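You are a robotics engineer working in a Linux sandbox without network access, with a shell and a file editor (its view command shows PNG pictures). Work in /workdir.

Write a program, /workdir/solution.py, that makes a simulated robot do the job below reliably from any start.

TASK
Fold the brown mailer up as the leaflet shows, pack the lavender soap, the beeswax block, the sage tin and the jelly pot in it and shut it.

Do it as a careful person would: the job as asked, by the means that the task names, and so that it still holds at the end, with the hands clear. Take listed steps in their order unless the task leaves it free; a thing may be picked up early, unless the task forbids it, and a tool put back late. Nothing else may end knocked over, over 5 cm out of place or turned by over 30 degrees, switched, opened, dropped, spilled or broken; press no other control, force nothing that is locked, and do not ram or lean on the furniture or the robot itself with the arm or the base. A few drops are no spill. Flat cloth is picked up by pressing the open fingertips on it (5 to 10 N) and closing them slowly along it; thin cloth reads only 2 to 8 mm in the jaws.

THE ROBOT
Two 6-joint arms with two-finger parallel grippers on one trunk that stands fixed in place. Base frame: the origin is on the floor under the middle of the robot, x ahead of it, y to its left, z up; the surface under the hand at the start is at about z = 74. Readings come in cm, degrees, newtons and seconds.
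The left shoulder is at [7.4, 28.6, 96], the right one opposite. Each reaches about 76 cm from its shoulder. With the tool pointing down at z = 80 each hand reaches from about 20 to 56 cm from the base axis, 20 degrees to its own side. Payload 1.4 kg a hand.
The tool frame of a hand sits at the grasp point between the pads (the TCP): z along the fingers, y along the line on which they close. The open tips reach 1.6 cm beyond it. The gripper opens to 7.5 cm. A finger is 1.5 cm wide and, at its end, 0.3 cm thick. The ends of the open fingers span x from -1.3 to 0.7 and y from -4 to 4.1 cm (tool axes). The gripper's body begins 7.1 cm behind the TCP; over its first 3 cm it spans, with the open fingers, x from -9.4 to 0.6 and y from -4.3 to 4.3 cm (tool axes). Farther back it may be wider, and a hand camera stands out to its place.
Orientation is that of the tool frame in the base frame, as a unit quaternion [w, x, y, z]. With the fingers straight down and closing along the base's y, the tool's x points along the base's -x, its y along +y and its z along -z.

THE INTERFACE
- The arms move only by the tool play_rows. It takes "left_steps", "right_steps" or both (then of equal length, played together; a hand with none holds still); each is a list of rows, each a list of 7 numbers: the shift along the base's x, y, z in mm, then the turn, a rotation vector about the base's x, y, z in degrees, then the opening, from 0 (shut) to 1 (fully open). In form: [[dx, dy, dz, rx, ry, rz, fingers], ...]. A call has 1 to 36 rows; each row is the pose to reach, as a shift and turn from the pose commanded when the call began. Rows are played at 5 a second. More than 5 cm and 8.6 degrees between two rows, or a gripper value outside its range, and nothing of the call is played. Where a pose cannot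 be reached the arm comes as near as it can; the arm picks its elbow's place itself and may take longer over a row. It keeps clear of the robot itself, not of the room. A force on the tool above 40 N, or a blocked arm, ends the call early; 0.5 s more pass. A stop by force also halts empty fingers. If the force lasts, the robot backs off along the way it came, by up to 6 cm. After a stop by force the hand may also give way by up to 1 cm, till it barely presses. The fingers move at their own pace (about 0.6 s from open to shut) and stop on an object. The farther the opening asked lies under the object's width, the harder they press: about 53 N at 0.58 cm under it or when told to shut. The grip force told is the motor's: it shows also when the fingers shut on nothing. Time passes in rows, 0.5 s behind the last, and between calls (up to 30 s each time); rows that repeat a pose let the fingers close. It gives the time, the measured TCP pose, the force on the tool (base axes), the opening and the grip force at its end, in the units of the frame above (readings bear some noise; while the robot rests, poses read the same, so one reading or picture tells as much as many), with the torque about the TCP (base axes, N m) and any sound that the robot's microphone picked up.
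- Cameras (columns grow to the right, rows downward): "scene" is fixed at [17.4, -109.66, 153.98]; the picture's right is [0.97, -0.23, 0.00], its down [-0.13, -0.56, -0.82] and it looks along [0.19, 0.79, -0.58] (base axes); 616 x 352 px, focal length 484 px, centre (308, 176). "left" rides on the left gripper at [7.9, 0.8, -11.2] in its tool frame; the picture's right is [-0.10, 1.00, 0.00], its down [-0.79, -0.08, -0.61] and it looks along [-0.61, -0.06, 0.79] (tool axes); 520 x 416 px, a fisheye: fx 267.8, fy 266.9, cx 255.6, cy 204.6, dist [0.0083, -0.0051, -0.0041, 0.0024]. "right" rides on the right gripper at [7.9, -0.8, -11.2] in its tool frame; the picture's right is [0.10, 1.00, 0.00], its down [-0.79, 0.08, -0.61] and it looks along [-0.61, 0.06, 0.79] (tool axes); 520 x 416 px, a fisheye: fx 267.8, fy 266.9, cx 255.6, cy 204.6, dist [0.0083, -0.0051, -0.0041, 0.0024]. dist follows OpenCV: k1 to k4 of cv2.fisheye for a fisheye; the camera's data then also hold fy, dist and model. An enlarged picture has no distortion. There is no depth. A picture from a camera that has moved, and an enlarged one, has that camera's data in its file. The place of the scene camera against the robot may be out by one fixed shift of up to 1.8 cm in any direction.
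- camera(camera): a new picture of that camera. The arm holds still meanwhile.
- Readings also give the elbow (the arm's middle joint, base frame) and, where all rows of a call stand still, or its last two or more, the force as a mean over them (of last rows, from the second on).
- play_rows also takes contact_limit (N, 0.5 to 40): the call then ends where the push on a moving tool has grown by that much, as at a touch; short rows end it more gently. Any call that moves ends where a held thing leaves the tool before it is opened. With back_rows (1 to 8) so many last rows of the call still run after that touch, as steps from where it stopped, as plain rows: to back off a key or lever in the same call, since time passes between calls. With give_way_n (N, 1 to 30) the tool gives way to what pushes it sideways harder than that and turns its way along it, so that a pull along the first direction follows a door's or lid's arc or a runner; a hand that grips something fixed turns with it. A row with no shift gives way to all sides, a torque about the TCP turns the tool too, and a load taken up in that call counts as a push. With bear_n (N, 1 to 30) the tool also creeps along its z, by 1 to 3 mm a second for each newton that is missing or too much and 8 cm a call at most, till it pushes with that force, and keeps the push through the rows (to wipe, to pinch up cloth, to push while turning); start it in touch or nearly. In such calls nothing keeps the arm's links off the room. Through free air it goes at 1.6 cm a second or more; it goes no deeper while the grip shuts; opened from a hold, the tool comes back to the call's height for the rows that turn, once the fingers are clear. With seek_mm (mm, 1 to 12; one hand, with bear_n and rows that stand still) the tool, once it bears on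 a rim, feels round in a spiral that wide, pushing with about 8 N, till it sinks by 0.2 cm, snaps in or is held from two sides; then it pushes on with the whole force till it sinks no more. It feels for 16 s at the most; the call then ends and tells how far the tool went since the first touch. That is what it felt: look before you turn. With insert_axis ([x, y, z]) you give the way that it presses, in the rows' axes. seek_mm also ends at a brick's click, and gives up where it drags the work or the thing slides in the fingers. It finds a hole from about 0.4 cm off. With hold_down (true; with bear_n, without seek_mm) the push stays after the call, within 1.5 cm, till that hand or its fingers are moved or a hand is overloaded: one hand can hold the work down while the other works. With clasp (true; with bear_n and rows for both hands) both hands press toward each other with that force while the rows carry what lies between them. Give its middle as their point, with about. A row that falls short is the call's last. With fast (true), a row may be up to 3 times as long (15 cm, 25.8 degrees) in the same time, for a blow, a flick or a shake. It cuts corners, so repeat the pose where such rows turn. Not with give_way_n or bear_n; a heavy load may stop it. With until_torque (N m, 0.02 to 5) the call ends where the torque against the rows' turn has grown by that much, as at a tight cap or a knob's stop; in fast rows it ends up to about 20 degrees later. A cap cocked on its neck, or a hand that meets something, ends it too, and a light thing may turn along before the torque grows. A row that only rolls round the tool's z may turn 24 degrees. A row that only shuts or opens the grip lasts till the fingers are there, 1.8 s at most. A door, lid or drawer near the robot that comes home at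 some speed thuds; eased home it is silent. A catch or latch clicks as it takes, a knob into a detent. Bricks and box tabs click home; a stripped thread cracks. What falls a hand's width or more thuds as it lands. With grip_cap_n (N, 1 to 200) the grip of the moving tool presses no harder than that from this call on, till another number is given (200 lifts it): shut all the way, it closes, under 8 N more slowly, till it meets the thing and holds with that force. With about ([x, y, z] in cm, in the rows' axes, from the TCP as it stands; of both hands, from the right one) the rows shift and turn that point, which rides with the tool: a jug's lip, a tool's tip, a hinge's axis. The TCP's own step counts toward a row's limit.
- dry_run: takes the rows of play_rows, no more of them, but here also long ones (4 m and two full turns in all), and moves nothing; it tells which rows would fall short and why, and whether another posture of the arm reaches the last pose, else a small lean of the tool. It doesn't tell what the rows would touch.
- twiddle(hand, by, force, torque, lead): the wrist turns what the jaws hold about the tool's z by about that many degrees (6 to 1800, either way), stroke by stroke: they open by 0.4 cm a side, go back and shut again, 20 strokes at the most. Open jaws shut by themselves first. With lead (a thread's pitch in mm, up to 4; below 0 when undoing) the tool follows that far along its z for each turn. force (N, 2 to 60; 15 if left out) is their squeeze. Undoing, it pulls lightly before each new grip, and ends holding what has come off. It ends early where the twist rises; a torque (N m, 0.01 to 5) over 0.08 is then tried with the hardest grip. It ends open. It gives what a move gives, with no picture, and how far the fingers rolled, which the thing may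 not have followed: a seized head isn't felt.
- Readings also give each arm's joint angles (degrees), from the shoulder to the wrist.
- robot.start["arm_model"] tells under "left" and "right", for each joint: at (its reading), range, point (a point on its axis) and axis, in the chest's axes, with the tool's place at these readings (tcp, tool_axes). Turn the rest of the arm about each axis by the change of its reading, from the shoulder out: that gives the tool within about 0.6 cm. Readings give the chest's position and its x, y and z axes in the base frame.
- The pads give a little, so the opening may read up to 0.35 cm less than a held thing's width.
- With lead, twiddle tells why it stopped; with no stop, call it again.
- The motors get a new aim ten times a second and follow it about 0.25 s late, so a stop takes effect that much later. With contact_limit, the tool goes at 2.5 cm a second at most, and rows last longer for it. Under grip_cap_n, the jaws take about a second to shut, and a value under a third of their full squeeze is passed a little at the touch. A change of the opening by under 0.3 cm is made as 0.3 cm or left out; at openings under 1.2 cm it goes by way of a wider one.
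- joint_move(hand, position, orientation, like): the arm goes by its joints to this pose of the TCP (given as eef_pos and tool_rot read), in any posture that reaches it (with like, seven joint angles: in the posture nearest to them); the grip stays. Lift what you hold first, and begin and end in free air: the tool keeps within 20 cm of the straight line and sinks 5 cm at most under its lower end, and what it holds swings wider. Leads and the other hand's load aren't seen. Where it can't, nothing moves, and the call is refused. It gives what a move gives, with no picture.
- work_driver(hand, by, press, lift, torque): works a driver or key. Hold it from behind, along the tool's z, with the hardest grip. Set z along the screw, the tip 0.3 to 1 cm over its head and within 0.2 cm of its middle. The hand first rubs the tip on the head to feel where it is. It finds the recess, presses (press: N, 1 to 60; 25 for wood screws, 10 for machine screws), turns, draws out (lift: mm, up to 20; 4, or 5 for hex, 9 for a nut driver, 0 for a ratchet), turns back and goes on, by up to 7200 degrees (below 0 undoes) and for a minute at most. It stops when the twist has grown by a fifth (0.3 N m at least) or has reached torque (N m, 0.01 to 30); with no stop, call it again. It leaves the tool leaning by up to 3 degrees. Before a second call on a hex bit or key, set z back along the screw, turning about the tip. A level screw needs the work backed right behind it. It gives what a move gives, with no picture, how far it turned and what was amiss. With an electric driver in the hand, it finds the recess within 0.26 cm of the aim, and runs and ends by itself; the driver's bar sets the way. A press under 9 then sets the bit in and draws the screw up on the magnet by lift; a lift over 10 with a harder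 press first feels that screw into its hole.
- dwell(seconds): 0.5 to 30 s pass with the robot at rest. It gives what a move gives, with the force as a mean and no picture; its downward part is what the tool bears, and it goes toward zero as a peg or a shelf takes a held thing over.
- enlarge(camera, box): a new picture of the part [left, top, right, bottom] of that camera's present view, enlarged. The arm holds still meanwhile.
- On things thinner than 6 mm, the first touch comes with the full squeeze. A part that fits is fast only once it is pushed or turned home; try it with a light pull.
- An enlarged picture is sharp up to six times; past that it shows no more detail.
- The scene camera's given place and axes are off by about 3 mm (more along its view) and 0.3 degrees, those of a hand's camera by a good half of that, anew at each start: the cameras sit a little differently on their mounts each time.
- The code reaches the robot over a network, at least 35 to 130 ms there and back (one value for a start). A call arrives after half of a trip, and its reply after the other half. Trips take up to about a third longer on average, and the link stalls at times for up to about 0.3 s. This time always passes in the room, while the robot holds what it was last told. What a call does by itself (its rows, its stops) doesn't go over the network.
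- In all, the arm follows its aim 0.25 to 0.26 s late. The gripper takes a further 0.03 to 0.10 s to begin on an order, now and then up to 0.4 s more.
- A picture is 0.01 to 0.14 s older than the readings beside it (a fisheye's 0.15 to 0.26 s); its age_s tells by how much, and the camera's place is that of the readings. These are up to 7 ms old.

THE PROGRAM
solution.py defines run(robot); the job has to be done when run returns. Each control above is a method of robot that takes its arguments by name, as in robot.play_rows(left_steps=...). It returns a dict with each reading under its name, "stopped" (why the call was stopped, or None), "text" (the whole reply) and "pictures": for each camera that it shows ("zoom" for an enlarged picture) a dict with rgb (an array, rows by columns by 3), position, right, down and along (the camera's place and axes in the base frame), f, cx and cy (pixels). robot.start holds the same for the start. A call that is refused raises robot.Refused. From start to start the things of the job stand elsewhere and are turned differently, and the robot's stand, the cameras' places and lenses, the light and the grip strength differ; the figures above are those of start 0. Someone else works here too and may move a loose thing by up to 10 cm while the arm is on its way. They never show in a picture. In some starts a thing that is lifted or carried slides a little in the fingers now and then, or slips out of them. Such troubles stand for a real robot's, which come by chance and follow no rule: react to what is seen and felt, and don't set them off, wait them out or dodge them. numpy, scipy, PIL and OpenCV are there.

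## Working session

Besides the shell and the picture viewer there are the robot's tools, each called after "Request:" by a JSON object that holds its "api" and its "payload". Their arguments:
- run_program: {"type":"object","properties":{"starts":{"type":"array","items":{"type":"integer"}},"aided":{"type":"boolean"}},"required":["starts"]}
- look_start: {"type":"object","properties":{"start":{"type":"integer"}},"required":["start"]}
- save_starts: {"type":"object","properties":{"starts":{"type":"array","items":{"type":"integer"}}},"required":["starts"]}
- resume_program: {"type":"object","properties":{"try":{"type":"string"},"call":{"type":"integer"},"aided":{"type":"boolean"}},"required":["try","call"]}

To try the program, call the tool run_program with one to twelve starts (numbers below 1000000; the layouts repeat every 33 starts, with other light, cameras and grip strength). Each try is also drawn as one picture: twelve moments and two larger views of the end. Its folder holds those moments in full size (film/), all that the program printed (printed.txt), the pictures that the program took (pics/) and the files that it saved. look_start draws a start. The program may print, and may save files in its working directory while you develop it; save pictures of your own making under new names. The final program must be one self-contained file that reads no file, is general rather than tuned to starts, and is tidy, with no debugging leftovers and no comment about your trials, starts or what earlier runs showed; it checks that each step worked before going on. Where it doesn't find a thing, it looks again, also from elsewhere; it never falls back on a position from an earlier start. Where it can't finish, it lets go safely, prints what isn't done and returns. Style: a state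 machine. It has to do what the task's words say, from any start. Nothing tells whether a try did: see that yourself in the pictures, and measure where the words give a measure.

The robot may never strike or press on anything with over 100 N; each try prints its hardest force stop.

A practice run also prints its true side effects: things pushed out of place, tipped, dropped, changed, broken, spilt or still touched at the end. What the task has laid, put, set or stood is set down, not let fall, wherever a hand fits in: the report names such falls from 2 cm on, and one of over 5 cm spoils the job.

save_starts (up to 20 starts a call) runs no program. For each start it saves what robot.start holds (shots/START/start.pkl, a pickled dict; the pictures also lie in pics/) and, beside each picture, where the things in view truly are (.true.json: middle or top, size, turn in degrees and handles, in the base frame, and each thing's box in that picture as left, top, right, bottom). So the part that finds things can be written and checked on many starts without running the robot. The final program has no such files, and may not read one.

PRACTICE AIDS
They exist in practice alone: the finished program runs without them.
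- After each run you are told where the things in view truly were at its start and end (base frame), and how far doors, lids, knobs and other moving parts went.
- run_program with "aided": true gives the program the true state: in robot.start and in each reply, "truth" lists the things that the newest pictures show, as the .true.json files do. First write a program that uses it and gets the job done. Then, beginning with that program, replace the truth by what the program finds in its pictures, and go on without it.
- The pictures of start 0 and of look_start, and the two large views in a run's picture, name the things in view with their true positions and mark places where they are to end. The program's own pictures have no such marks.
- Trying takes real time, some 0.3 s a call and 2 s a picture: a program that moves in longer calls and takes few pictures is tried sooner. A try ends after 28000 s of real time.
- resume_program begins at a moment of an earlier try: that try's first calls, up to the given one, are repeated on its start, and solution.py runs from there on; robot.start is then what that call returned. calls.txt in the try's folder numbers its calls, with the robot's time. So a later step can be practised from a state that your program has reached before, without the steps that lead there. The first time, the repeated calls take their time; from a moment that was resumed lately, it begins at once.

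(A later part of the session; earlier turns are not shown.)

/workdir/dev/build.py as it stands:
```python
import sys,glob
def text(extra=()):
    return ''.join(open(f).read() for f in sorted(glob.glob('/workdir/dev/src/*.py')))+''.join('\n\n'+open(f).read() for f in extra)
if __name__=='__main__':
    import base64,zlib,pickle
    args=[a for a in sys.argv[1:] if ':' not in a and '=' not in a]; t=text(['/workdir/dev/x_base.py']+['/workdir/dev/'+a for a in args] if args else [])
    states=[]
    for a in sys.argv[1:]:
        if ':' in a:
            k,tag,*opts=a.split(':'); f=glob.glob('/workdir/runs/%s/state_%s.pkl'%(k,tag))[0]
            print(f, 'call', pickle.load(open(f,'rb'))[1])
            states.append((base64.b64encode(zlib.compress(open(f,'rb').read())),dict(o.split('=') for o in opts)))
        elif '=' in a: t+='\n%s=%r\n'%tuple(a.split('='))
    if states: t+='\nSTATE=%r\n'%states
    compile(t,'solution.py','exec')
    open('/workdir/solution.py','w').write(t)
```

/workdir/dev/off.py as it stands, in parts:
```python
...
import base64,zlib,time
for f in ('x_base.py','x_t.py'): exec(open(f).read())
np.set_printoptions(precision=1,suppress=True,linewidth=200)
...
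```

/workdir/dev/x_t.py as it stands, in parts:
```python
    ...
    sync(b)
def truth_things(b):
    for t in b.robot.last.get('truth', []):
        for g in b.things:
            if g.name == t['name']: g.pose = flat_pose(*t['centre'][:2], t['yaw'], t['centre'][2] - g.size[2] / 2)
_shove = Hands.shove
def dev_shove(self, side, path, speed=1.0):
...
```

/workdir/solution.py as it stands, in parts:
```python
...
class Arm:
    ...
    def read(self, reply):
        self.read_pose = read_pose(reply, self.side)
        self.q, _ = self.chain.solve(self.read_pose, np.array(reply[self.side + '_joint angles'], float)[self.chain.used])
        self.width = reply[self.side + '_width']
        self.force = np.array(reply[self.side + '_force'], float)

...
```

Request:
{"api": "run_program", "payload": {"starts": [14,5,3,23], "aided": true}}

```text
start 14: the program crashed; ended at 8 s after 6 calls; force stops 0; side effects: none; picture: runs/084_start14/film.png
truly, at the start (base frame, cm): brown mailer middle [43.5, 1.9, 74.1], turned -81.0 degrees; lavender soap middle [59.7, -13.4, 75.2], turned 84.0 degrees; brown mailer inside top [43.9, 2.0, 74.3], turned -81.0 degrees; beeswax block middle [50.0, 40.0, 75.0], turned -17.0 degrees; sage tin middle [40.6, 39.3, 75.2], turned 140.0 degrees; jelly pot middle [48.9, -30.1, 75.9], turned -163.0 degrees; brown mailer right front ear middle [36.3, -11.5, 74.1], turned to -0.0 degrees (shut 90.0, open 0.0); brown mailer front wall middle [34.4, 0.5, 74.1], turned to 0.0 degrees (shut 90.0, open 0.0); brown mailer right outer wall middle [45.5, -10.9, 74.1], turned to 0.0 degrees (shut 90.0, open 0.0); brown mailer right wall top middle [46.0, -14.4, 74.1], turned to 0.0 degrees (shut 90.0, open 0.0); brown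 mailer right inner wall middle [46.5, -17.7, 74.1], turned to 0.0 degrees (shut 90.0, open 0.0); brown mailer left inner wall middle [40.5, 21.6, 74.1], turned to 0.0 degrees (shut 90.0, open 0.0); brown mailer left wall top middle [41.0, 18.2, 74.1], turned to 0.0 degrees (shut 90.0, open 0.0); brown mailer left front ear middle [32.6, 12.7, 74.1], turned to -0.0 degrees (shut 90.0, open 0.0); brown mailer left outer wall middle [41.6, 14.8, 74.1], turned to 0.0 degrees (shut 90.0, open 0.0); brown mailer right back ear middle [54.4, -8.8, 74.1], turned to 0.0 degrees (shut 90.0, open 0.0)
truly, at the end (base frame, cm): brown mailer middle [43.5, 1.9, 74.1], turned -81.0 degrees; lavender soap middle [59.7, -13.4, 75.2], turned 84.0 degrees; brown mailer inside top [43.9, 2.0, 74.3], turned -81.0 degrees; beeswax block middle [50.0, 40.0, 75.0], turned -17.0 degrees; sage tin middle [40.6, 39.3, 75.2], turned 140.0 degrees; jelly pot middle [48.9, -30.1, 75.9], turned -163.0 degrees; brown mailer right outer wall middle [45.5, -10.9, 74.1], turned to 0.0 degrees (shut 90.0, open 0.0); brown mailer right front ear middle [36.3, -11.5, 74.1], turned to -0.0 degrees (shut 90.0, open 0.0); brown mailer left outer wall middle [41.6, 14.8, 74.1], turned to 0.0 degrees (shut 90.0, open 0.0); brown mailer right wall top middle [46.0, -14.4, 74.1], turned to 0.0 degrees (shut 90.0, open 0.0); brown mailer left front ear middle [32.6, 12.7, 74.1], turned to -0.0 degrees (shut 90.0, open 0.0); brown mailer left wall top middle [41.0, 18.2, 74.1], turned to 0.0 degrees (shut 90.0, open 0.0); brown mailer front wall middle [34.4, 0.5, 74.1], turned to 0.0 degrees (shut 90.0, open 0.0); brown mailer right inner wall middle [46.5, -17.7, 74.1], turned to 0.0 degrees (shut 90.0,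 open 0.0); brown mailer left back ear middle [50.7, 15.4, 74.1], turned to 0.0 degrees (shut 90.0, open 0.0); brown mailer left inner wall middle [40.5, 21.6, 74.1], turned to 0.0 degrees (shut 90.0, open 0.0)
truly, parts that move: brown mailer right front ear turns from 90 (shut) to 0 (open) degrees: -0 at the start, -0 to -0 on the way, -0 at the end; brown mailer front wall turns from 90 (shut) to 0 (open) degrees: 0 at the start, 0 to 0 on the way, 0 at the end; brown mailer right outer wall turns from 90 (shut) to 0 (open) degrees: 0 at the start, 0 to 0 on the way, 0 at the end; brown mailer right wall top turns from 90 (shut) to 0 (open) degrees: 0 at the start, 0 to 0 on the way, 0 at the end; brown mailer right inner wall turns from 90 (shut) to 0 (open) degrees: 0 at the start, 0 to 0 on the way, 0 at the end; brown mailer left inner wall turns from 90 (shut) to 0 (open) degrees: 0 at the start, 0 to 0 on the way, 0 at the end; brown mailer left wall top turns from 90 (shut) to 0 (open) degrees: 0 at the start, 0 to 0 on the way, 0 at the end; brown mailer left front ear turns from 90 (shut) to 0 (open) degrees: -0 at the start, -0 to -0 on the way, -0 at the end
Traceback (most recent call last):
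  File "solution.py", line 2760, in run
    b.far_end = b.mailer()[:, 0].max(); truth_things(b); b.mind()
                                        ^^^^^^^^^^^^
NameError: name 'truth_things' is not defined

start 5: the program crashed; ended at 8 s after 6 calls; force stops 0; side effects: none; picture: runs/084_start5/film.png
truly, at the start (base frame, cm): brown mailer middle [44.5, -0.9, 74.1], turned -118.0 degrees; lavender soap middle [62.5, -34.5, 75.2], turned 167.0 degrees; brown mailer inside top [44.9, -1.1, 74.3], turned -118.0 degrees; beeswax block middle [68.6, 11.3, 75.0], turned 4.0 degrees; sage tin middle [38.1, 23.1, 75.2], turned 159.0 degrees; jelly pot middle [38.3, -37.3, 75.9], turned -58.0 degrees; brown mailer front wall middle [36.3, 3.4, 74.1], turned to 0.0 degrees (shut 90.0, open 0.0); brown mailer right front ear middle [30.7, -7.5, 74.1], turned to -0.0 degrees (shut 90.0, open 0.0); brown mailer right inner wall middle [35.3, -18.6, 74.1], turned to 0.0 degrees (shut 90.0, open 0.0); brown mailer right wall top middle [36.9, -15.6, 74.1], turned to 0.0 degrees (shut 90.0, open 0.0); brown mailer right outer wall middle [38.5, -12.5, 74.1], turned to 0.0 degrees (shut 90.0, open 0.0); brown mailer left front ear middle [42.0, 14.2, 74.1], turned to -0.0 degrees (shut 90.0, open 0.0); brown mailer right back ear middle [47.0, -16.0, 74.1], turned to 0.0 degrees (shut 90.0, open 0.0); brown mailer left outer wall middle [50.5, 10.6, 74.1], turned to 0.0 degrees (shut 90.0, open 0.0); brown mailer left wall top middle [52.1, 13.7, 74.1], turned to 0.0 degrees (shut 90.0, open 0.0); brown mailer back wall middle [52.8, -5.2, 74.1], turned to -0.0 degrees (shut 90.0, open 0.0)
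truly, at the end (base frame, cm): brown mailer middle [44.5, -0.9, 74.1], turned -118.0 degrees; lavender soap middle [62.5, -34.5, 75.2], turned 167.0 degrees; brown mailer inside top [44.9, -1.1, 74.3], turned -118.0 degrees; beeswax block middle [68.6, 11.3, 75.0], turned 4.0 degrees; sage tin middle [38.1, 23.1, 75.2], turned 159.0 degrees; jelly pot middle [38.3, -37.3, 75.9], turned -58.0 degrees; brown mailer right outer wall middle [38.5, -12.5, 74.1], turned to 0.0 degrees (shut 90.0, open 0.0); brown mailer left front ear middle [42.0, 14.2, 74.1], turned to -0.0 degrees (shut 90.0, open 0.0); brown mailer front wall middle [36.3, 3.4, 74.1], turned to 0.0 degrees (shut 90.0, open 0.0); brown mailer right wall top middle [36.9, -15.6, 74.1], turned to 0.0 degrees (shut 90.0, open 0.0); brown mailer right front ear middle [30.7, -7.5, 74.1], turned to -0.0 degrees (shut 90.0, open 0.0); brown mailer left outer wall middle [50.5, 10.6, 74.1], turned to 0.0 degrees (shut 90.0, open 0.0); brown mailer right back ear middle [47.0, -16.0, 74.1], turned to 0.0 degrees (shut 90.0, open 0.0); brown mailer right inner wall middle [35.3, -18.6, 74.1], turned to 0.0 degrees (shut 90.0, open 0.0); brown mailer back wall middle [52.8, -5.2, 74.1], turned to -0.0 degrees (shut 90.0, open 0.0); brown mailer left wall top middle [52.1, 13.7, 74.1], turned to 0.0 degrees (shut 90.0, open 0.0)
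truly, parts that move: brown mailer front wall turns from 90 (shut) to 0 (open) degrees: 0 at the start, 0 to 0 on the way, 0 at the end; brown mailer right front ear turns from 90 (shut) to 0 (open) degrees: -0 at the start, -0 to -0 on the way, -0 at the end; brown mailer right inner wall turns from 90 (shut) to 0 (open) degrees: 0 at the start, 0 to 0 on the way, 0 at the end; brown mailer right wall top turns from 90 (shut) to 0 (open) degrees: 0 at the start, 0 to 0 on the way, 0 at the end; brown mailer right outer wall turns from 90 (shut) to 0 (open) degrees: 0 at the start, 0 to 0 on the way, 0 at the end; brown mailer left front ear turns from 90 (shut) to 0 (open) degrees: -0 at the start, -0 to -0 on the way, -0 at the end; brown mailer right back ear turns from 90 (shut) to 0 (open) degrees: 0 at the start, 0 to 0 on the way, 0 at the end; brown mailer left outer wall turns from 90 (shut) to 0 (open) degrees: 0 at the start, 0 to 0 on the way, 0 at the end
Traceback (most recent call last):
  File "solution.py", line 2760, in run
    b.far_end = b.mailer()[:, 0].max(); truth_things(b); b.mind()
                                        ^^^^^^^^^^^^
NameError: name 'truth_things' is not defined

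start 3: the program crashed; ended at 14 s after 7 calls; force stops 0; side effects: none; picture: runs/084_start3/film.png
truly, at the start (base frame, cm): brown mailer middle [33.7, 5.3, 74.1], turned -118.0 degrees; lavender soap middle [52.6, -24.4, 75.2], turned 95.0 degrees; brown mailer inside top [34.1, 5.1, 74.3], turned -118.0 degrees; beeswax block middle [30.3, 33.9, 75.0], turned -141.0 degrees; sage tin middle [59.8, 21.9, 75.2], turned -174.0 degrees; jelly pot middle [35.0, -25.0, 75.9], turned -19.0 degrees; brown mailer left front ear middle [31.4, 20.4, 74.1], turned to -0.0 degrees (shut 90.0, open 0.0); brown mailer front wall middle [25.5, 9.7, 74.1], turned to 0.0 degrees (shut 90.0, open 0.0); brown mailer left outer wall middle [39.9, 16.8, 74.1], turned to 0.0 degrees (shut 90.0, open 0.0); brown mailer left wall top middle [41.5, 19.8, 74.1], turned to 0.0 degrees (shut 90.0, open 0.0); brown mailer left inner wall middle [43.1, 22.9, 74.1], turned to 0.0 degrees (shut 90.0, open 0.0); brown mailer left back ear middle [47.6, 11.8, 74.1], turned to 0.0 degrees (shut 90.0, open 0.0); brown mailer right front ear middle [19.9, -1.2, 74.1], turned to -0.0 degrees (shut 90.0, open 0.0); brown mailer back wall middle [41.9, 0.9, 74.1], turned to -0.0 degrees (shut 90.0, open 0.0); brown mailer right outer wall middle [27.6, -6.2, 74.1], turned to 0.0 degrees (shut 90.0, open 0.0); brown mailer right wall top middle [25.9, -9.2, 74.1], turned to 0.0 degrees (shut 90.0, open 0.0)
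truly, at the end (base frame, cm): brown mailer middle [33.7, 5.3, 74.1], turned -118.0 degrees; lavender soap middle [52.6, -24.4, 75.2], turned 95.0 degrees; brown mailer inside top [34.1, 5.1, 74.3], turned -118.0 degrees; beeswax block middle [30.3, 33.9, 75.0], turned -141.0 degrees; sage tin middle [59.8, 21.9, 75.2], turned -174.0 degrees; jelly pot middle [35.0, -25.0, 75.9], turned -19.0 degrees; brown mailer right back ear middle [36.0, -9.8, 74.1], turned to 0.0 degrees (shut 90.0, open 0.0); brown mailer back wall middle [41.9, 0.9, 74.1], turned to -0.0 degrees (shut 90.0, open 0.0); brown mailer right outer wall middle [27.6, -6.2, 74.1], turned to 0.0 degrees (shut 90.0, open 0.0); brown mailer right wall top middle [25.9, -9.2, 74.1], turned to 0.0 degrees (shut 90.0, open 0.0); brown mailer right lid wing middle [44.9, -13.2, 74.1], turned to 0.0 degrees (shut 90.0, open 0.0); brown mailer lid middle [50.0, -3.4, 74.1], turned to -0.0 degrees (shut 90.0, open 0.0); brown mailer right inner wall middle [24.3, -12.3, 74.1], turned to 0.0 degrees (shut 90.0, open 0.0); brown mailer left front ear middle [31.4, 20.4, 74.1], turned to -0.0 degrees (shut 90.0, open 0.0); brown mailer right front ear middle [19.9, -1.2, 74.1], turned to -0.0 degrees (shut 90.0, open 0.0); brown mailer front wall middle [25.5, 9.7, 74.1], turned to 0.0 degrees (shut 90.0, open 0.0)
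truly, parts that move: brown mailer left front ear turns from 90 (shut) to 0 (open) degrees: -0 at the start, -0 to -0 on the way, -0 at the end; brown mailer front wall turns from 90 (shut) to 0 (open) degrees: 0 at the start, 0 to 0 on the way, 0 at the end; brown mailer left outer wall turns from 90 (shut) to 0 (open) degrees: 0 at the start, 0 to 0 on the way, 0 at the end; brown mailer left wall top turns from 90 (shut) to 0 (open) degrees: 0 at the start, 0 to 0 on the way, 0 at the end; brown mailer left inner wall turns from 90 (shut) to 0 (open) degrees: 0 at the start, 0 to 0 on the way, 0 at the end; brown mailer left back ear turns from 90 (shut) to 0 (open) degrees: 0 at the start, 0 to 0 on the way, 0 at the end; brown mailer right front ear turns from 90 (shut) to 0 (open) degrees: -0 at the start, -0 to -0 on the way, -0 at the end; brown mailer back wall turns from 90 (shut) to 0 (open) degrees: -0 at the start, -0 to -0 on the way, -0 at the end
Traceback (most recent call last):
  File "solution.py", line 2760, in run
    b.far_end = b.mailer()[:, 0].max(); truth_things(b); b.mind()
                                        ^^^^^^^^^^^^
NameError: name 'truth_things' is not defined

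start 23: the program crashed; ended at 8 s after 6 calls; force stops 0; side effects: none; picture: runs/084_start23/film.png
truly, at the start (base frame, cm): brown mailer middle [35.3, -15.4, 74.1], turned -112.0 degrees; lavender soap middle [25.7, -41.4, 75.2], turned 22.0 degrees; brown mailer inside top [35.7, -15.5, 74.3], turned -112.0 degrees; beeswax block middle [39.9, 25.6, 75.0], turned -90.0 degrees; sage tin middle [29.8, 12.2, 75.2], turned -129.0 degrees; jelly pot middle [44.0, -43.4, 75.9], turned -57.0 degrees; brown mailer left front ear middle [31.5, -0.6, 74.1], turned to -0.0 degrees (shut 90.0, open 0.0); brown mailer right wall top middle [29.0, -30.6, 74.1], turned to 0.0 degrees (shut 90.0, open 0.0); brown mailer right outer wall middle [30.3, -27.4, 74.1], turned to 0.0 degrees (shut 90.0, open 0.0); brown mailer right inner wall middle [27.7, -33.8, 74.1], turned to 0.0 degrees (shut 90.0, open 0.0); brown mailer right front ear middle [22.1, -23.2, 74.1], turned to -0.0 degrees (shut 90.0, open 0.0); brown mailer front wall middle [26.7, -11.8, 74.1], turned to 0.0 degrees (shut 90.0, open 0.0); brown mailer right back ear middle [39.1, -30.2, 74.1], turned to 0.0 degrees (shut 90.0, open 0.0); brown mailer left outer wall middle [40.2, -3.4, 74.1], turned to 0.0 degrees (shut 90.0, open 0.0); brown mailer left wall top middle [41.6, -0.1, 74.1], turned to 0.0 degrees (shut 90.0, open 0.0); brown mailer left inner wall middle [42.9, 3.0, 74.1], turned to 0.0 degrees (shut 90.0, open 0.0)
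truly, at the end (base frame, cm): brown mailer middle [35.3, -15.4, 74.1], turned -112.0 degrees; lavender soap middle [25.7, -41.4, 75.2], turned 22.0 degrees; brown mailer inside top [35.7, -15.5, 74.3], turned -112.0 degrees; beeswax block middle [39.9, 25.6, 75.0], turned -90.0 degrees; sage tin middle [29.8, 12.2, 75.2], turned -129.0 degrees; jelly pot middle [44.0, -43.4, 75.9], turned -57.0 degrees; brown mailer left inner wall middle [42.9, 3.0, 74.1], turned to 0.0 degrees (shut 90.0, open 0.0); brown mailer left outer wall middle [40.2, -3.4, 74.1], turned to 0.0 degrees (shut 90.0, open 0.0); brown mailer left wall top middle [41.6, -0.1, 74.1], turned to 0.0 degrees (shut 90.0, open 0.0); brown mailer left back ear middle [48.4, -7.6, 74.1], turned to 0.0 degrees (shut 90.0, open 0.0); brown mailer left front ear middle [31.5, -0.6, 74.1], turned to -0.0 degrees (shut 90.0, open 0.0); brown mailer back wall middle [43.9, -18.9, 74.1], turned to -0.0 degrees (shut 90.0, open 0.0); brown mailer front wall middle [26.7, -11.8, 74.1], turned to 0.0 degrees (shut 90.0, open 0.0); brown mailer left lid wing middle [56.6, -12.2, 74.1], turned to 0.0 degrees (shut 90.0, open 0.0); brown mailer lid middle [52.3, -22.4, 74.1], turned to -0.0 degrees (shut 90.0, open 0.0); brown mailer right outer wall middle [30.3, -27.4, 74.1], turned to 0.0 degrees (shut 90.0, open 0.0)
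truly, parts that move: brown mailer left front ear turns from 90 (shut) to 0 (open) degrees: -0 at the start, -0 to -0 on the way, -0 at the end; brown mailer right wall top turns from 90 (shut) to 0 (open) degrees: 0 at the start, 0 to 0 on the way, 0 at the end; brown mailer right outer wall turns from 90 (shut) to 0 (open) degrees: 0 at the start, 0 to 0 on the way, 0 at the end; brown mailer right inner wall turns from 90 (shut) to 0 (open) degrees: 0 at the start, 0 to 0 on the way, 0 at the end; brown mailer right front ear turns from 90 (shut) to 0 (open) degrees: -0 at the start, -0 to -0 on the way, -0 at the end; brown mailer front wall turns from 90 (shut) to 0 (open) degrees: 0 at the start, 0 to 0 on the way, 0 at the end; brown mailer right back ear turns from 90 (shut) to 0 (open) degrees: 0 at the start, 0 to 0 on the way, 0 at the end; brown mailer left outer wall turns from 90 (shut) to 0 (open) degrees: 0 at the start, 0 to 0 on the way, 0 at the end
Traceback (most recent call last):
  File "solution.py", line 2760, in run
    b.far_end = b.mailer()[:, 0].max(); truth_things(b); b.mind()
                                        ^^^^^^^^^^^^
NameError: name 'truth_things' is not defined
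```

```bash
cd /workdir/dev; python3 - <<'E'
t=open('build.py').read()
t=t.replace("    compile(t,'solution.py','exec')\n","""    import dis,builtins,types,re
    code=compile(t,'solution.py','exec'); g={'__name__':'x'}; exec(code,g)
    def walk(c):
        for i in dis.get_instructions(c):
            if i.opname=='LOAD_GLOBAL' and i.argval not in g and not hasattr(builtins,i.argval) and i.argval not in ('STATE','LAST'): print('UNDEFINED',i.argval,'in',c.co_name)
        for k in c.co_consts:
            if isinstance(k,types.CodeType): walk(k)
    walk(code)
    known=set(re.findall(r'def (\\w+)',t))|{n for l in t.split('\\n') if re.search(r'[^=!<>]=[^=]',l) for n in re.findall(r'\\.(\\w+)',re.split(r' [-+|&]?= ',l)[0])}|set(re.findall(r'^    (\\w+)\\b.* = ',t,re.M))
    for n in set(re.findall(r'\\b(?:self|b)\\.(\\w+)',t))-known-{'__dict__'}: print('NO ATTRIBUTE',n)
""")
open('build.py','w').write(t)
t=open('x_t.py').read()
i=t.index('def truth_things'); j=t.index('_shove =')
open('x_base.py','a').write('\n'+t[i:j]); open('x_t.py','w').write(t[:i]+t[j:])
E
python3 build.py x_f.py; cat off.py
```

```text
NO ATTRIBUTE scene
from lib import *
import base64,zlib,time
for f in ('x_base.py','x_t.py'): exec(open(f).read())
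np.set_printoptions(precision=1,suppress=True,linewidth=200)
VERBOSE=[False]
def say(*a):
    if VERBOSE[0]: print(*a)
def offline(k,tag,cls=None):
    d,n,last=pickle.load(open(rundir(k)+'/state_%s.pkl'%tag,'rb')); b=object.__new__(cls or Hands); b.__dict__.update({k: load_obj(v) for k, v in d.items()})
    if not hasattr(b,'cloud'): b.cloud=np.array([[200.,0,0]]); b.holder=None; b.most=dict.fromkeys(NAMES,0.); b.keep=.66
    return b
def explain(b,c,**kw):
    for st,i in zip(c.stations,c.picks):
        Q,room=b.belief.postures(c.side,b.belief.box@st.poses[i:i+1]); C,r=arm_balls(b.belief,c.side,Q,st.grip); need=room_needed(st.grip,len(r))
        f=np.minimum(cKDTree(b.mailer(st.folds,st.spare)).query(C[0])[0]-.14,C[0,:,2]-TABLE)-r; k=np.argmin(np.where(need>0,f/np.maximum(need,.01),99))
        br=b.arms[c.side].braced(Q,b.belief.box[:3,:3]@st.push); C2=np.concatenate([C,arm_balls(b.belief,c.side,br,st.grip)[0]],1); r2=np.r_[r,r]
        print('   ',*['%s %d'%(a,x) for a,x in st.folds.items() if abs(x-b.belief.angles[a])>3],describe(st.poses[i]),'q',Q[0].round().astype(int),'room %d'%room[0],'free %.1f/%.1f at'%(f[k],need[k]),apply(inverse(b.belief.box),C[0,k]),'plate %.1f'%room_to_plate(C2,r2)[0],'arm %.1f'%room_between(C2,r2,kw['others'])[0] if 'others' in kw else '','dis %.1f cost %.1f'%(st.dislike[i],b.awkwardness(c.side,st,wanted=np.arange(len(st.poses))==i,**kw)[i]))
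def table(b,c,labels,**kw):
    C=np.array([b.awkwardness(c.side,st,**kw) for st in c.stations]).T
    R=np.array([b.belief.postures(c.side,b.belief.box@st.poses)[1] for st in c.stations]).T
    for l,row,r in zip(labels,C,R):
        if np.isfinite(row).sum()>=len(row)//2-1: print(l,' '.join('%5.1f'%x if np.isfinite(x) else ('  j%2d'%min(-q,99) if q<=3 else '  hit') for x,q in zip(row,r)))
class Fake:
    def __init__(s,i): s.start=load_start(i); s.n=0; s.last=s.start
def fresh(i,cls=None):
    b=(cls or Hands)(Fake(i)); T=start_truth(i); b.belief.box=true_box(T); b.things=make_things()
    for g in b.things:
        t=T.get(g.name)
        if t: g.pose=flat_pose(*t['centre'][:2],t['yaw'])
    return b
def load(run,tag):
    d,n,last=pickle.load(open(glob.glob('/workdir/runs/%s/state_%s.pkl'%(run,tag))[0],'rb')); b=object.__new__(Job); b.__dict__.update({k: load_obj(v) for k, v in d.items()}); return b
def free(b):
    for g in b.things: g.pose=None
    b.far_end=b.mailer()[:,0].max(); b.mind()
```

Request:
{"api": "run_program", "payload": {"starts": [14,5,23], "aided": true}}

```text
start 14: the program ran to its end; ended at 576 s after 311 calls; force stops 0; side effects: gift box is still touched; picture: runs/085_start14/film.png
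truly, at the start (base frame, cm): brown mailer middle [43.5, 1.9, 74.1], turned -81.0 degrees; lavender soap middle [59.7, -13.4, 75.2], turned 84.0 degrees; brown mailer inside top [43.9, 2.0, 74.3], turned -81.0 degrees; beeswax block middle [50.0, 40.0, 75.0], turned -17.0 degrees; sage tin middle [40.6, 39.3, 75.2], turned 140.0 degrees; jelly pot middle [48.9, -30.1, 75.9], turned -163.0 degrees; brown mailer right front ear middle [36.3, -11.5, 74.1], turned to -0.0 degrees (shut 90.0, open 0.0); brown mailer front wall middle [34.4, 0.5, 74.1], turned to 0.0 degrees (shut 90.0, open 0.0); brown mailer right outer wall middle [45.5, -10.9, 74.1], turned to 0.0 degrees (shut 90.0, open 0.0); brown mailer right wall top middle [46.0, -14.4, 74.1], turned to 0.0 degrees (shut 90.0, open 0.0); brown mailer right inner wall middle [46.5, -17.7, 74.1], turned to 0.0 degrees (shut 90.0, open 0.0); brown mailer left inner wall middle [40.5, 21.6, 74.1], turned to 0.0 degrees (shut 90.0, open 0.0); brown mailer left wall top middle [41.0, 18.2, 74.1], turned to 0.0 degrees (shut 90.0, open 0.0); brown mailer left front ear middle [32.6, 12.7, 74.1], turned to -0.0 degrees (shut 90.0, open 0.0); brown mailer left outer wall middle [41.6, 14.8, 74.1], turned to 0.0 degrees (shut 90.0, open 0.0); brown mailer right back ear middle [54.4, -8.8, 74.1], turned to 0.0 degrees (shut 90.0, open 0.0)
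truly, at the end (base frame, cm): brown mailer middle [43.5, 1.7, 74.1], turned -82.0 degrees; lavender soap middle [59.7, -13.4, 75.2], turned 84.0 degrees; brown mailer inside top [43.9, 1.8, 74.3], turned -82.0 degrees; beeswax block middle [50.0, 40.0, 75.0], turned -17.0 degrees; sage tin middle [40.6, 39.3, 75.2], turned 140.0 degrees; jelly pot middle [48.9, -30.1, 75.9], turned -163.0 degrees; brown mailer left back ear middle [50.8, 15.1, 74.2], turned to -0.0 degrees (shut 90.0, open 0.0); brown mailer left outer wall middle [41.6, 14.6, 74.2], turned to 0.0 degrees (shut 90.0, open 0.0); brown mailer back wall middle [52.7, 3.1, 74.2], turned to 0.0 degrees (shut 90.0, open 0.0); brown mailer left wall top middle [41.1, 18.0, 74.2], turned to -0.0 degrees (shut 90.0, open 0.0); brown mailer front wall middle [34.3, 0.4, 74.2], turned to 0.0 degrees (shut 90.0, open 0.0); brown mailer left lid wing middle [60.2, 15.3, 74.2], turned to 0.0 degrees (shut 90.0, open 0.0); brown mailer left inner wall middle [40.6, 21.4, 74.2], turned to 0.0 degrees (shut 90.0, open 0.0); brown mailer right outer wall middle [45.4, -11.2, 74.2], turned to 0.0 degrees (shut 90.0, open 0.0); brown mailer right back ear middle [54.3, -9.1, 74.2], turned to 0.0 degrees (shut 90.0, open 0.0); brown mailer right front ear middle [36.2, -11.7, 74.2], turned to 0.0 degrees (shut 90.0, open 0.0)
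truly, parts that move: brown mailer right front ear turns from 90 (shut) to 0 (open) degrees: -0 at the start, -0 to -0 on the way, 0 at the end; brown mailer front wall turns from 90 (shut) to 0 (open) degrees: 0 at the start, 0 to 0 on the way, 0 at the end; brown mailer right outer wall turns from 90 (shut) to 0 (open) degrees: 0 at the start, 0 to 0 on the way, 0 at the end; brown mailer right wall top turns from 90 (shut) to 0 (open) degrees: 0 at the start, 0 to 0 on the way, -0 at the end; brown mailer right inner wall turns from 90 (shut) to 0 (open) degrees: 0 at the start, 0 to 0 on the way, 0 at the end; brown mailer left inner wall turns from 90 (shut) to 0 (open) degrees: 0 at the start, 0 to 6.3 on the way, 0 at the end; brown mailer left wall top turns from 90 (shut) to 0 (open) degrees: 0 at the start, -0.1 to 6.7 on the way, -0 at the end; brown mailer left front ear turns from 90 (shut) to 0 (open) degrees: -0 at the start, -0 to -0 on the way, 0 at the end

start 5: the program ran to its end; ended at 615 s after 315 calls; force stops 0; side effects: gift box is still touched; picture: runs/085_start5/film.png
truly, at the start (base frame, cm): brown mailer middle [44.5, -0.9, 74.1], turned -118.0 degrees; lavender soap middle [62.5, -34.5, 75.2], turned 167.0 degrees; brown mailer inside top [44.9, -1.1, 74.3], turned -118.0 degrees; beeswax block middle [68.6, 11.3, 75.0], turned 4.0 degrees; sage tin middle [38.1, 23.1, 75.2], turned 159.0 degrees; jelly pot middle [38.3, -37.3, 75.9], turned -58.0 degrees; brown mailer front wall middle [36.3, 3.4, 74.1], turned to 0.0 degrees (shut 90.0, open 0.0); brown mailer right front ear middle [30.7, -7.5, 74.1], turned to -0.0 degrees (shut 90.0, open 0.0); brown mailer right inner wall middle [35.3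, -18.6, 74.1], turned to 0.0 degrees (shut 90.0, open 0.0); brown mailer right wall top middle [36.9, -15.6, 74.1], turned to 0.0 degrees (shut 90.0, open 0.0); brown mailer right outer wall middle [38.5, -12.5, 74.1], turned to 0.0 degrees (shut 90.0, open 0.0); brown mailer left front ear middle [42.0, 14.2, 74.1], turned to -0.0 degrees (shut 90.0, open 0.0); brown mailer right back ear middle [47.0, -16.0, 74.1], turned to 0.0 degrees (shut 90.0, open 0.0); brown mailer left outer wall middle [50.5, 10.6, 74.1], turned to 0.0 degrees (shut 90.0, open 0.0); brown mailer left wall top middle [52.1, 13.7, 74.1], turned to 0.0 degrees (shut 90.0, open 0.0); brown mailer back wall middle [52.8, -5.2, 74.1], turned to -0.0 degrees (shut 90.0, open 0.0)
truly, at the end (base frame, cm): brown mailer middle [44.8, -0.6, 74.1], turned -117.0 degrees; lavender soap middle [62.5, -34.5, 75.2], turned 167.0 degrees; brown mailer inside top [45.2, -0.8, 74.3], turned -117.0 degrees; beeswax block middle [68.6, 11.3, 75.0], turned 4.0 degrees; sage tin middle [38.1, 23.1, 75.2], turned 159.0 degrees; jelly pot middle [38.3, -37.3, 75.9], turned -58.0 degrees; brown mailer right back ear middle [47.5, -15.7, 74.4], turned to 5.4 degrees (shut 90.0, open 0.0); brown mailer left outer wall middle [50.7, 11.0, 74.2], turned to 0.0 degrees (shut 90.0, open 0.0); brown mailer right outer wall middle [38.9, -12.2, 74.2], turned to 0.0 degrees (shut 90.0, open 0.0); brown mailer left back ear middle [58.6, 6.2, 74.2], turned to 0.0 degrees (shut 90.0, open 0.0); brown mailer back wall middle [53.1, -4.8, 74.1], turned to 0.0 degrees (shut 90.0, open 0.0); brown mailer right wall top middle [37.4, -15.3, 74.2], turned to -0.1 degrees (shut 90.0, open 0.0); brown mailer right lid wing middle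 [56.4, -18.8, 74.2], turned to 0.0 degrees (shut 90.0, open 0.0); brown mailer left wall top middle [52.3, 14.1, 74.2], turned to -0.0 degrees (shut 90.0, open 0.0); brown mailer right inner wall middle [35.8, -18.3, 74.2], turned to 0.1 degrees (shut 90.0, open 0.0); brown mailer left front ear middle [42.2, 14.5, 74.2], turned to 0.0 degrees (shut 90.0, open 0.0)
truly, parts that move: brown mailer front wall turns from 90 (shut) to 0 (open) degrees: 0 at the start, 0 to 0 on the way, 0 at the end; brown mailer right front ear turns from 90 (shut) to 0 (open) degrees: -0 at the start, -0 to -0 on the way, 0 at the end; brown mailer right inner wall turns from 90 (shut) to 0 (open) degrees: 0 at the start, 0 to 8.1 on the way, 0.1 at the end; brown mailer right wall top turns from 90 (shut) to 0 (open) degrees: 0 at the start, -0.1 to 8.4 on the way, -0.1 at the end; brown mailer right outer wall turns from 90 (shut) to 0 (open) degrees: 0 at the start, 0 to 6.8 on the way, 0 at the end; brown mailer left front ear turns from 90 (shut) to 0 (open) degrees: -0 at the start, -0 to -0 on the way, 0 at the end; brown mailer right back ear turns from 90 (shut) to 0 (open) degrees: 0 at the start, 0 to 9.9 on the way, 5.4 at the end; brown mailer left outer wall turns from 90 (shut) to 0 (open) degrees: 0 at the start, 0 to 0.1 on the way, 0 at the end

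start 23: the program ran to its end; ended at 596 s after 322 calls; force stops 0; side effects: gift box is still touched; picture: runs/085_start23/film.png
truly, at the start (base frame, cm): brown mailer middle [35.3, -15.4, 74.1], turned -112.0 degrees; lavender soap middle [25.7, -41.4, 75.2], turned 22.0 degrees; brown mailer inside top [35.7, -15.5, 74.3], turned -112.0 degrees; beeswax block middle [39.9, 25.6, 75.0], turned -90.0 degrees; sage tin middle [29.8, 12.2, 75.2], turned -129.0 degrees; jelly pot middle [44.0, -43.4, 75.9], turned -57.0 degrees; brown mailer left front ear middle [31.5, -0.6, 74.1], turned to -0.0 degrees (shut 90.0, open 0.0); brown mailer right wall top middle [29.0, -30.6, 74.1], turned to 0.0 degrees (shut 90.0, open 0.0); brown mailer right outer wall middle [30.3, -27.4, 74.1], turned to 0.0 degrees (shut 90.0, open 0.0); brown mailer right inner wall middle [27.7, -33.8, 74.1], turned to 0.0 degrees (shut 90.0, open 0.0); brown mailer right front ear middle [22.1, -23.2, 74.1], turned to -0.0 degrees (shut 90.0, open 0.0); brown mailer front wall middle [26.7, -11.8, 74.1], turned to 0.0 degrees (shut 90.0, open 0.0); brown mailer right back ear middle [39.1, -30.2, 74.1], turned to 0.0 degrees (shut 90.0, open 0.0); brown mailer left outer wall middle [40.2, -3.4, 74.1], turned to 0.0 degrees (shut 90.0, open 0.0); brown mailer left wall top middle [41.6, -0.1, 74.1], turned to 0.0 degrees (shut 90.0, open 0.0); brown mailer left inner wall middle [42.9, 3.0, 74.1], turned to 0.0 degrees (shut 90.0, open 0.0)
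truly, at the end (base frame, cm): brown mailer middle [35.4, -15.4, 74.1], turned -112.0 degrees; lavender soap middle [25.7, -41.4, 75.2], turned 22.0 degrees; brown mailer inside top [35.8, -15.6, 74.3], turned -112.0 degrees; beeswax block middle [39.9, 25.6, 75.0], turned -90.0 degrees; sage tin middle [29.8, 12.2, 75.2], turned -129.0 degrees; jelly pot middle [44.0, -43.4, 75.9], turned -57.0 degrees; brown mailer right back ear middle [39.4, -30.2, 74.3], turned to 4.0 degrees (shut 90.0, open 0.0); brown mailer left outer wall middle [40.3, -3.3, 74.2], turned to 0.0 degrees (shut 90.0, open 0.0); brown mailer left back ear middle [48.5, -7.4, 74.2], turned to 0.0 degrees (shut 90.0, open 0.0); brown mailer back wall middle [44.1, -18.9, 74.1], turned to 0.0 degrees (shut 90.0, open 0.0); brown mailer right outer wall middle [30.6, -27.5, 74.2], turned to 0.0 degrees (shut 90.0, open 0.0); brown mailer right lid wing middle [48.6, -32.5, 74.2], turned to 0.0 degrees (shut 90.0, open 0.0); brown mailer left wall top middle [41.5, -0.1, 74.2], turned to -0.1 degrees (shut 90.0, open 0.0); brown mailer right wall top middle [29.3, -30.7, 74.2], turned to -0.0 degrees (shut 90.0, open 0.0); brown mailer right inner wall middle [28.1, -33.9, 74.2], turned to -0.0 degrees (shut 90.0, open 0.0); brown mailer left front ear middle [31.5, -0.6, 74.2], turned to 0.0 degrees (shut 90.0, open 0.0)
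truly, parts that move: brown mailer left front ear turns from 90 (shut) to 0 (open) degrees: -0 at the start, -0 to -0 on the way, 0 at the end; brown mailer right wall top turns from 90 (shut) to 0 (open) degrees: 0 at the start, 0 to 0 on the way, -0 at the end; brown mailer right outer wall turns from 90 (shut) to 0 (open) degrees: 0 at the start, 0 to 0 on the way, 0 at the end; brown mailer right inner wall turns from 90 (shut) to 0 (open) degrees: 0 at the start, 0 to 0 on the way, -0 at the end; brown mailer right front ear turns from 90 (shut) to 0 (open) degrees: -0 at the start, -0 to -0 on the way, 0 at the end; brown mailer front wall turns from 90 (shut) to 0 (open) degrees: 0 at the start, 0 to 0 on the way, 0 at the end; brown mailer right back ear turns from 90 (shut) to 0 (open) degrees: 0 at the start, 0 to 9 on the way, 4 at the end; brown mailer left outer wall turns from 90 (shut) to 0 (open) degrees: 0 at the start, 0 to 6.6 on the way, 0 at the end
```

```bash
cd /workdir/dev; echo "kind side back proc lean f ahead | rest over dz o1 h1 h2"; for s in 14 5 23; do echo == $s; grep ^FL ../runs/085_start$s/brief.txt | cut -c4- | sort -k1,1 -k5,5n -k6,6n -k7,7n | awk '{printf "%s %s l%s f%s a%s r%s o%s z%s %s h%s>%s%s", substr($1,1,1),$4,$5,$6,$7,$8,$9,$10,$11,$12,$13,(NR%2?" | ":"\n")}'; echo; done; ls ../runs/085_start14/pics | grep zoom
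```

```text
kind side back proc lean f ahead | rest over dz o1 h1 h2
== 14
e B l0 f3.5 a0 r0.0 o0.31 z-0.01 1.7 h0.0>0.0 | e A l0 f5 a0 r0.0 o2.05 z0.64 2.6 h0.2>0.2
e B l0 f5 a12 r0.0 o0.50 z-0.00 2.7 h0.1>0.1 | e A l0 f6.5 a0 r0.0 o0.53 z0.07 3.7 h0.6>0.6
e A l0 f6.5 a12 r0.0 o0.57 z0.08 3.8 h0.6>0.6 | e B l6 f3.5 a0 r0.0 o0.28 z0.04 0.3 h5.8>5.8
e A l6 f3.5 a12 r0.0 o0.32 z0.09 0.3 h4.6>4.9 | e B l6 f5 a0 r0.0 o0.35 z0.07 0.4 h10.1>10.1
e A l6 f5 a12 r0.0 o0.38 z0.12 0.3 h3.1>3.2 | e A l6 f6.5 a0 r0.0 o0.42 z0.15 0.4 h9.2>9.2
e A l10 f4 a0 r0.0 o0.43 z0.17 0.4 h8.0>8.0 | e A l12 f3.5 a0 r-0.0 o0.41 z0.40 0.4 h6.1>6.2
e A l12 f3.5 a12 r0.0 o0.35 z0.14 0.3 h3.9>3.9 | e B l12 f5 a0 r0.0 o0.43 z0.03 0.4 h5.1>5.2
e B l12 f6.5 a0 r0.0 o0.44 z0.08 0.4 h8.4>8.4 | e B l20 f3.5 a0 r0.0 o0.26 z0.05 0.2 h3.6>4.2
e B l20 f3.5 a12 r0.0 o0.36 z0.06 0.3 h1.8>2.1 | e A l20 f5 a0 r0.0 o0.26 z0.14 0.3 h5.7>6.1
e B l20 f5 a12 r0.0 o0.33 z0.05 0.3 h1.8>1.9 | e A l20 f6.5 a12 r0.0 o0.42 z0.13 0.4 h4.5>4.6
f A l0 f3.5 a0 r0.0 o0.34 z0.00 1.4 h0.0>0.0 | f A l0 f3.5 a12 r-0.0 o0.35 z-0.00 1.5 h-0.0>-0.0
f A l0 f5 a0 r-0.0 o0.25 z0.03 2.1 h-0.0>-0.0 | f A l0 f5 a12 r-0.0 o0.25 z0.00 2.4 h0.0>0.0
f A l0 f6.5 a0 r-0.0 o0.44 z0.00 2.9 h-0.1>-0.1 | f B l0 f6.5 a12 r0.0 o0.30 z-0.03 3.3 h-0.1>-0.1
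f B l6 f3.5 a0 r-0.0 o0.33 z0.01 0.3 h9.9>10.9 | f A l6 f3.5 a12 r-0.0 o0.15 z0.04 0.1 h9.1>9.1
f A l6 f5 a0 r-0.0 o0.21 z0.08 0.2 h11.1>11.1 | f B l6 f5 a12 r-0.1 o0.17 z0.05 0.2 h10.1>10.2
f B l6 f6.5 a0 r0.0 o0.31 z0.05 0.4 h10.9>11.1 | f B l6 f6.5 a12 r0.0 o0.42 z0.03 0.4 h9.4>9.4
f A l10 f4 a0 r0.0 o0.33 z0.04 0.3 h9.9>10.2 | f B l12 f5 a0 r-0.0 o0.23 z0.03 0.3 h11.2>11.5
f A l12 f5 a12 r-0.0 o0.24 z0.07 0.2 h9.9>10.1 | f A l12 f6.5 a12 r-0.0 o0.23 z0.16 2.8 h0.1>0.1
f A l20 f3.5 a0 r-0.0 o0.09 z0.08 1.5 h1.1>1.1 | f A l20 f5 a0 r0.0 o0.18 z0.07 1.8 h0.5>0.5
f B l20 f5 a12 r0.0 o0.13 z0.04 0.7 h0.3>0.3 | f B l20 f6.5 a12 r-0.0 o0.22 z0.10 1.0 h0.1>0.1

== 5
e A l0 f3.5 a0 r5.4 o0.31 z0.06 0.3 h7.3>7.4 | e A l0 f3.5 a12 r6.0 o0.27 z0.02 0.3 h7.1>7.3
e B l0 f5 a0 r5.6 o0.34 z0.03 0.3 h3.8>3.8 | e B l0 f5 a12 r-0.0 o0.43 z-0.01 2.8 h-0.0>0.0
e A l0 f6.5 a0 r2.5 o0.42 z0.11 3.3 h3.9>3.9 | e B l0 f6.5 a12 r-0.0 o0.48 z-0.02 4.0 h0.5>0.5
e A l6 f3.5 a0 r-0.0 o0.36 z0.15 0.4 h6.5>6.5 | e B l6 f3.5 a12 r2.5 o0.34 z0.07 0.3 h6.0>6.0
e B l6 f5 a0 r5.1 o0.29 z0.07 0.3 h9.1>9.3 | e A l6 f6.5 a0 r-0.0 o0.36 z0.20 0.4 h7.7>7.7
e B l6 f6.5 a12 r5.4 o0.40 z0.11 0.4 h7.3>7.4 | e A l10 f4 a0 r0.0 o0.33 z0.15 0.3 h4.9>5.0
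e A l12 f5 a0 r-0.0 o0.26 z0.16 0.3 h5.0>5.3 | e B l12 f5 a12 r-0.0 o0.37 z0.08 0.4 h1.7>1.8
e B l12 f6.5 a12 r0.6 o0.37 z0.10 0.4 h3.2>3.3 | e B l20 f3.5 a0 r0.6 o0.22 z0.08 0.3 h3.9>3.9
e B l20 f3.5 a12 r-0.0 o0.26 z0.09 0.3 h3.3>3.8 | e B l20 f5 a12 r6.1 o0.38 z0.09 0.5 h9.6>9.9
e A l20 f6.5 a0 r2.5 o0.26 z0.18 0.3 h7.3>7.4 | e B l20 f6.5 a12 r5.1 o0.37 z0.11 0.5 h8.7>9.4
f B l0 f3.5 a0 r0.0 o0.25 z-0.00 1.6 h-0.1>-0.1 | f A l0 f3.5 a12 r-0.1 o0.32 z0.02 2.2 h-0.1>-0.1
f B l0 f5 a0 r0.0 o0.27 z0.01 2.7 h-0.1>-0.1 | f A l0 f5 a12 r-0.0 o0.31 z0.03 3.3 h-0.0>-0.0
f B l0 f6.5 a0 r-0.0 o0.28 z0.02 3.5 h-0.0>-0.0 | f B l6 f3.5 a0 r-0.0 o0.22 z0.10 0.2 h11.0>11.1
f A l6 f6.5 a0 r-0.1 o0.35 z0.18 0.4 h11.1>11.4 | f A l6 f6.5 a12 r-0.0 o0.26 z0.28 0.4 h10.9>11.2
f A l10 f4 a0 r0.0 o0.29 z0.20 0.3 h10.5>0.4 | f A l12 f3.5 a0 r-0.1 o0.12 z0.14 0.1 h10.7>10.7
f A l12 f3.5 a12 r-0.0 o0.20 z0.16 2.2 h1.4>1.4 | f B l12 f5 a0 r0.0 o0.23 z0.10 0.3 h10.9>10.9
f B l12 f6.5 a0 r-0.0 o0.28 z0.17 0.4 h11.3>11.4 | f B l12 f6.5 a12 r-0.0 o0.30 z0.13 0.4 h11.2>11.2
f A l20 f3.5 a0 r-0.0 o0.30 z0.33 1.7 h-0.0>-0.0 | f A l20 f3.5 a12 r0.0 o-0.78 z0.02 2.2 h0.0>0.0
f B l20 f5 a0 r0.0 o0.18 z0.14 2.3 h0.7>0.7 | f B l20 f5 a12 r-0.0 o-0.69 z0.03 2.9 h-0.0>-0.0
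f B l20 f6.5 a0 r-0.0 o0.23 z0.13 2.9 h0.4>0.4 | f B l20 f6.5 a12 r-0.0 o0.26 z0.18 0.4 h11.1>11.3

== 23
e B l0 f3.5 a0 r0.3 o-0.04 z-0.06 1.2 h1.5>1.5 | e B l0 f3.5 a12 r2.3 o-0.04 z-0.05 -0.1 h3.5>4.3
e A l0 f5 a0 r0.3 o0.01 z-0.01 2.0 h1.8>1.8 | e B l0 f6.5 a0 r-0.0 o-0.01 z-0.02 2.6 h0.3>0.3
e A l6 f3.5 a0 r2.4 o-0.10 z0.03 -0.1 h7.1>8.0 | e A l6 f3.5 a12 r0.0 o-0.09 z0.05 -0.1 h3.8>4.1
e B l6 f5 a12 r0.3 o-0.05 z-0.00 -0.1 h5.2>5.2 | e A l6 f6.5 a0 r3.7 o0.08 z0.05 0.1 h7.7>8.0
e A l6 f6.5 a12 r0.3 o0.05 z0.04 0.0 h6.0>6.1 | e A l10 f4 a0 r0.0 o-0.06 z0.02 -0.1 h5.6>5.6
e B l12 f5 a0 r3.8 o0.02 z0.02 0.0 h8.7>8.9 | e B l12 f5 a12 r0.9 o-0.11 z-0.00 -0.2 h4.8>4.8
e A l12 f6.5 a0 r3.4 o0.02 z0.07 0.0 h8.7>9.0 | e B l12 f6.5 a12 r0.0 o-0.05 z0.06 -0.1 h3.3>4.3
e A l20 f3.5 a0 r-0.0 o-0.16 z0.02 -0.2 h3.8>4.0 | e A l20 f3.5 a12 r2.3 o-0.52 z0.03 -0.2 h7.3>7.4
e B l20 f5 a0 r0.3 o-0.12 z0.03 -0.1 h5.7>5.8 | e B l20 f5 a12 r0.3 o-0.16 z0.06 -0.1 h5.2>5.2
e B l20 f6.5 a0 r2.4 o-0.08 z0.04 -0.1 h7.7>7.9 | e A l20 f6.5 a12 r0.0 o-0.13 z0.07 -0.1 h4.1>4.7
f A l0 f3.5 a0 r-0.1 o0.22 z0.03 1.5 h-0.1>-0.1 | f A l0 f5 a0 r0.0 o0.27 z0.01 2.5 h-0.1>-0.1
f A l0 f5 a12 r-0.0 o0.91 z0.19 2.6 h-0.0>-0.0 | f A l0 f6.5 a0 r-0.0 o0.38 z0.08 3.4 h-0.0>-0.0
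f A l0 f6.5 a12 r-0.0 o0.31 z0.00 3.5 h-0.0>-0.0 | f B l6 f3.5 a12 r-0.0 o0.14 z0.04 0.1 h9.3>9.6
f A l6 f5 a12 r-0.0 o0.26 z0.06 0.2 h10.2>11.3 | f B l6 f6.5 a0 r0.0 o0.27 z0.06 0.3 h10.5>11.3
f A l6 f6.5 a12 r-0.0 o0.29 z0.07 0.3 h10.0>10.9 | f A l10 f4 a0 r0.0 o0.17 z0.09 0.1 h9.8>9.8
f B l12 f3.5 a0 r-0.0 o0.16 z0.06 0.1 h9.7>10.9 | f B l12 f3.5 a12 r-0.0 o0.19 z0.05 0.1 h9.6>9.6
f A l12 f5 a0 r-0.0 o0.24 z0.09 0.2 h9.8>10.0 | f A l12 f6.5 a12 r-0.0 o0.26 z0.08 0.3 h10.0>10.2
f B l20 f3.5 a0 r-0.0 o0.15 z0.03 1.9 h1.2>1.2 | f A l20 f3.5 a12 r-0.0 o0.13 z0.04 0.9 h0.5>0.5
f B l20 f5 a0 r-0.0 o0.21 z0.05 0.2 h10.0>10.5 | f A l20 f5 a12 r-0.0 o0.19 z0.05 0.2 h9.8>9.8
f B l20 f6.5 a0 r-0.0 o0.24 z0.06 0.9 h-0.0>-0.0 | f B l20 f6.5 a12 r-0.0 o0.23 z0.05 0.3 h10.4>10.7

027_zoom.json
027_zoom.png
029_zoom.json
029_zoom.png
205_zoom.json
205_zoom.png
207_zoom.json
207_zoom.png
```

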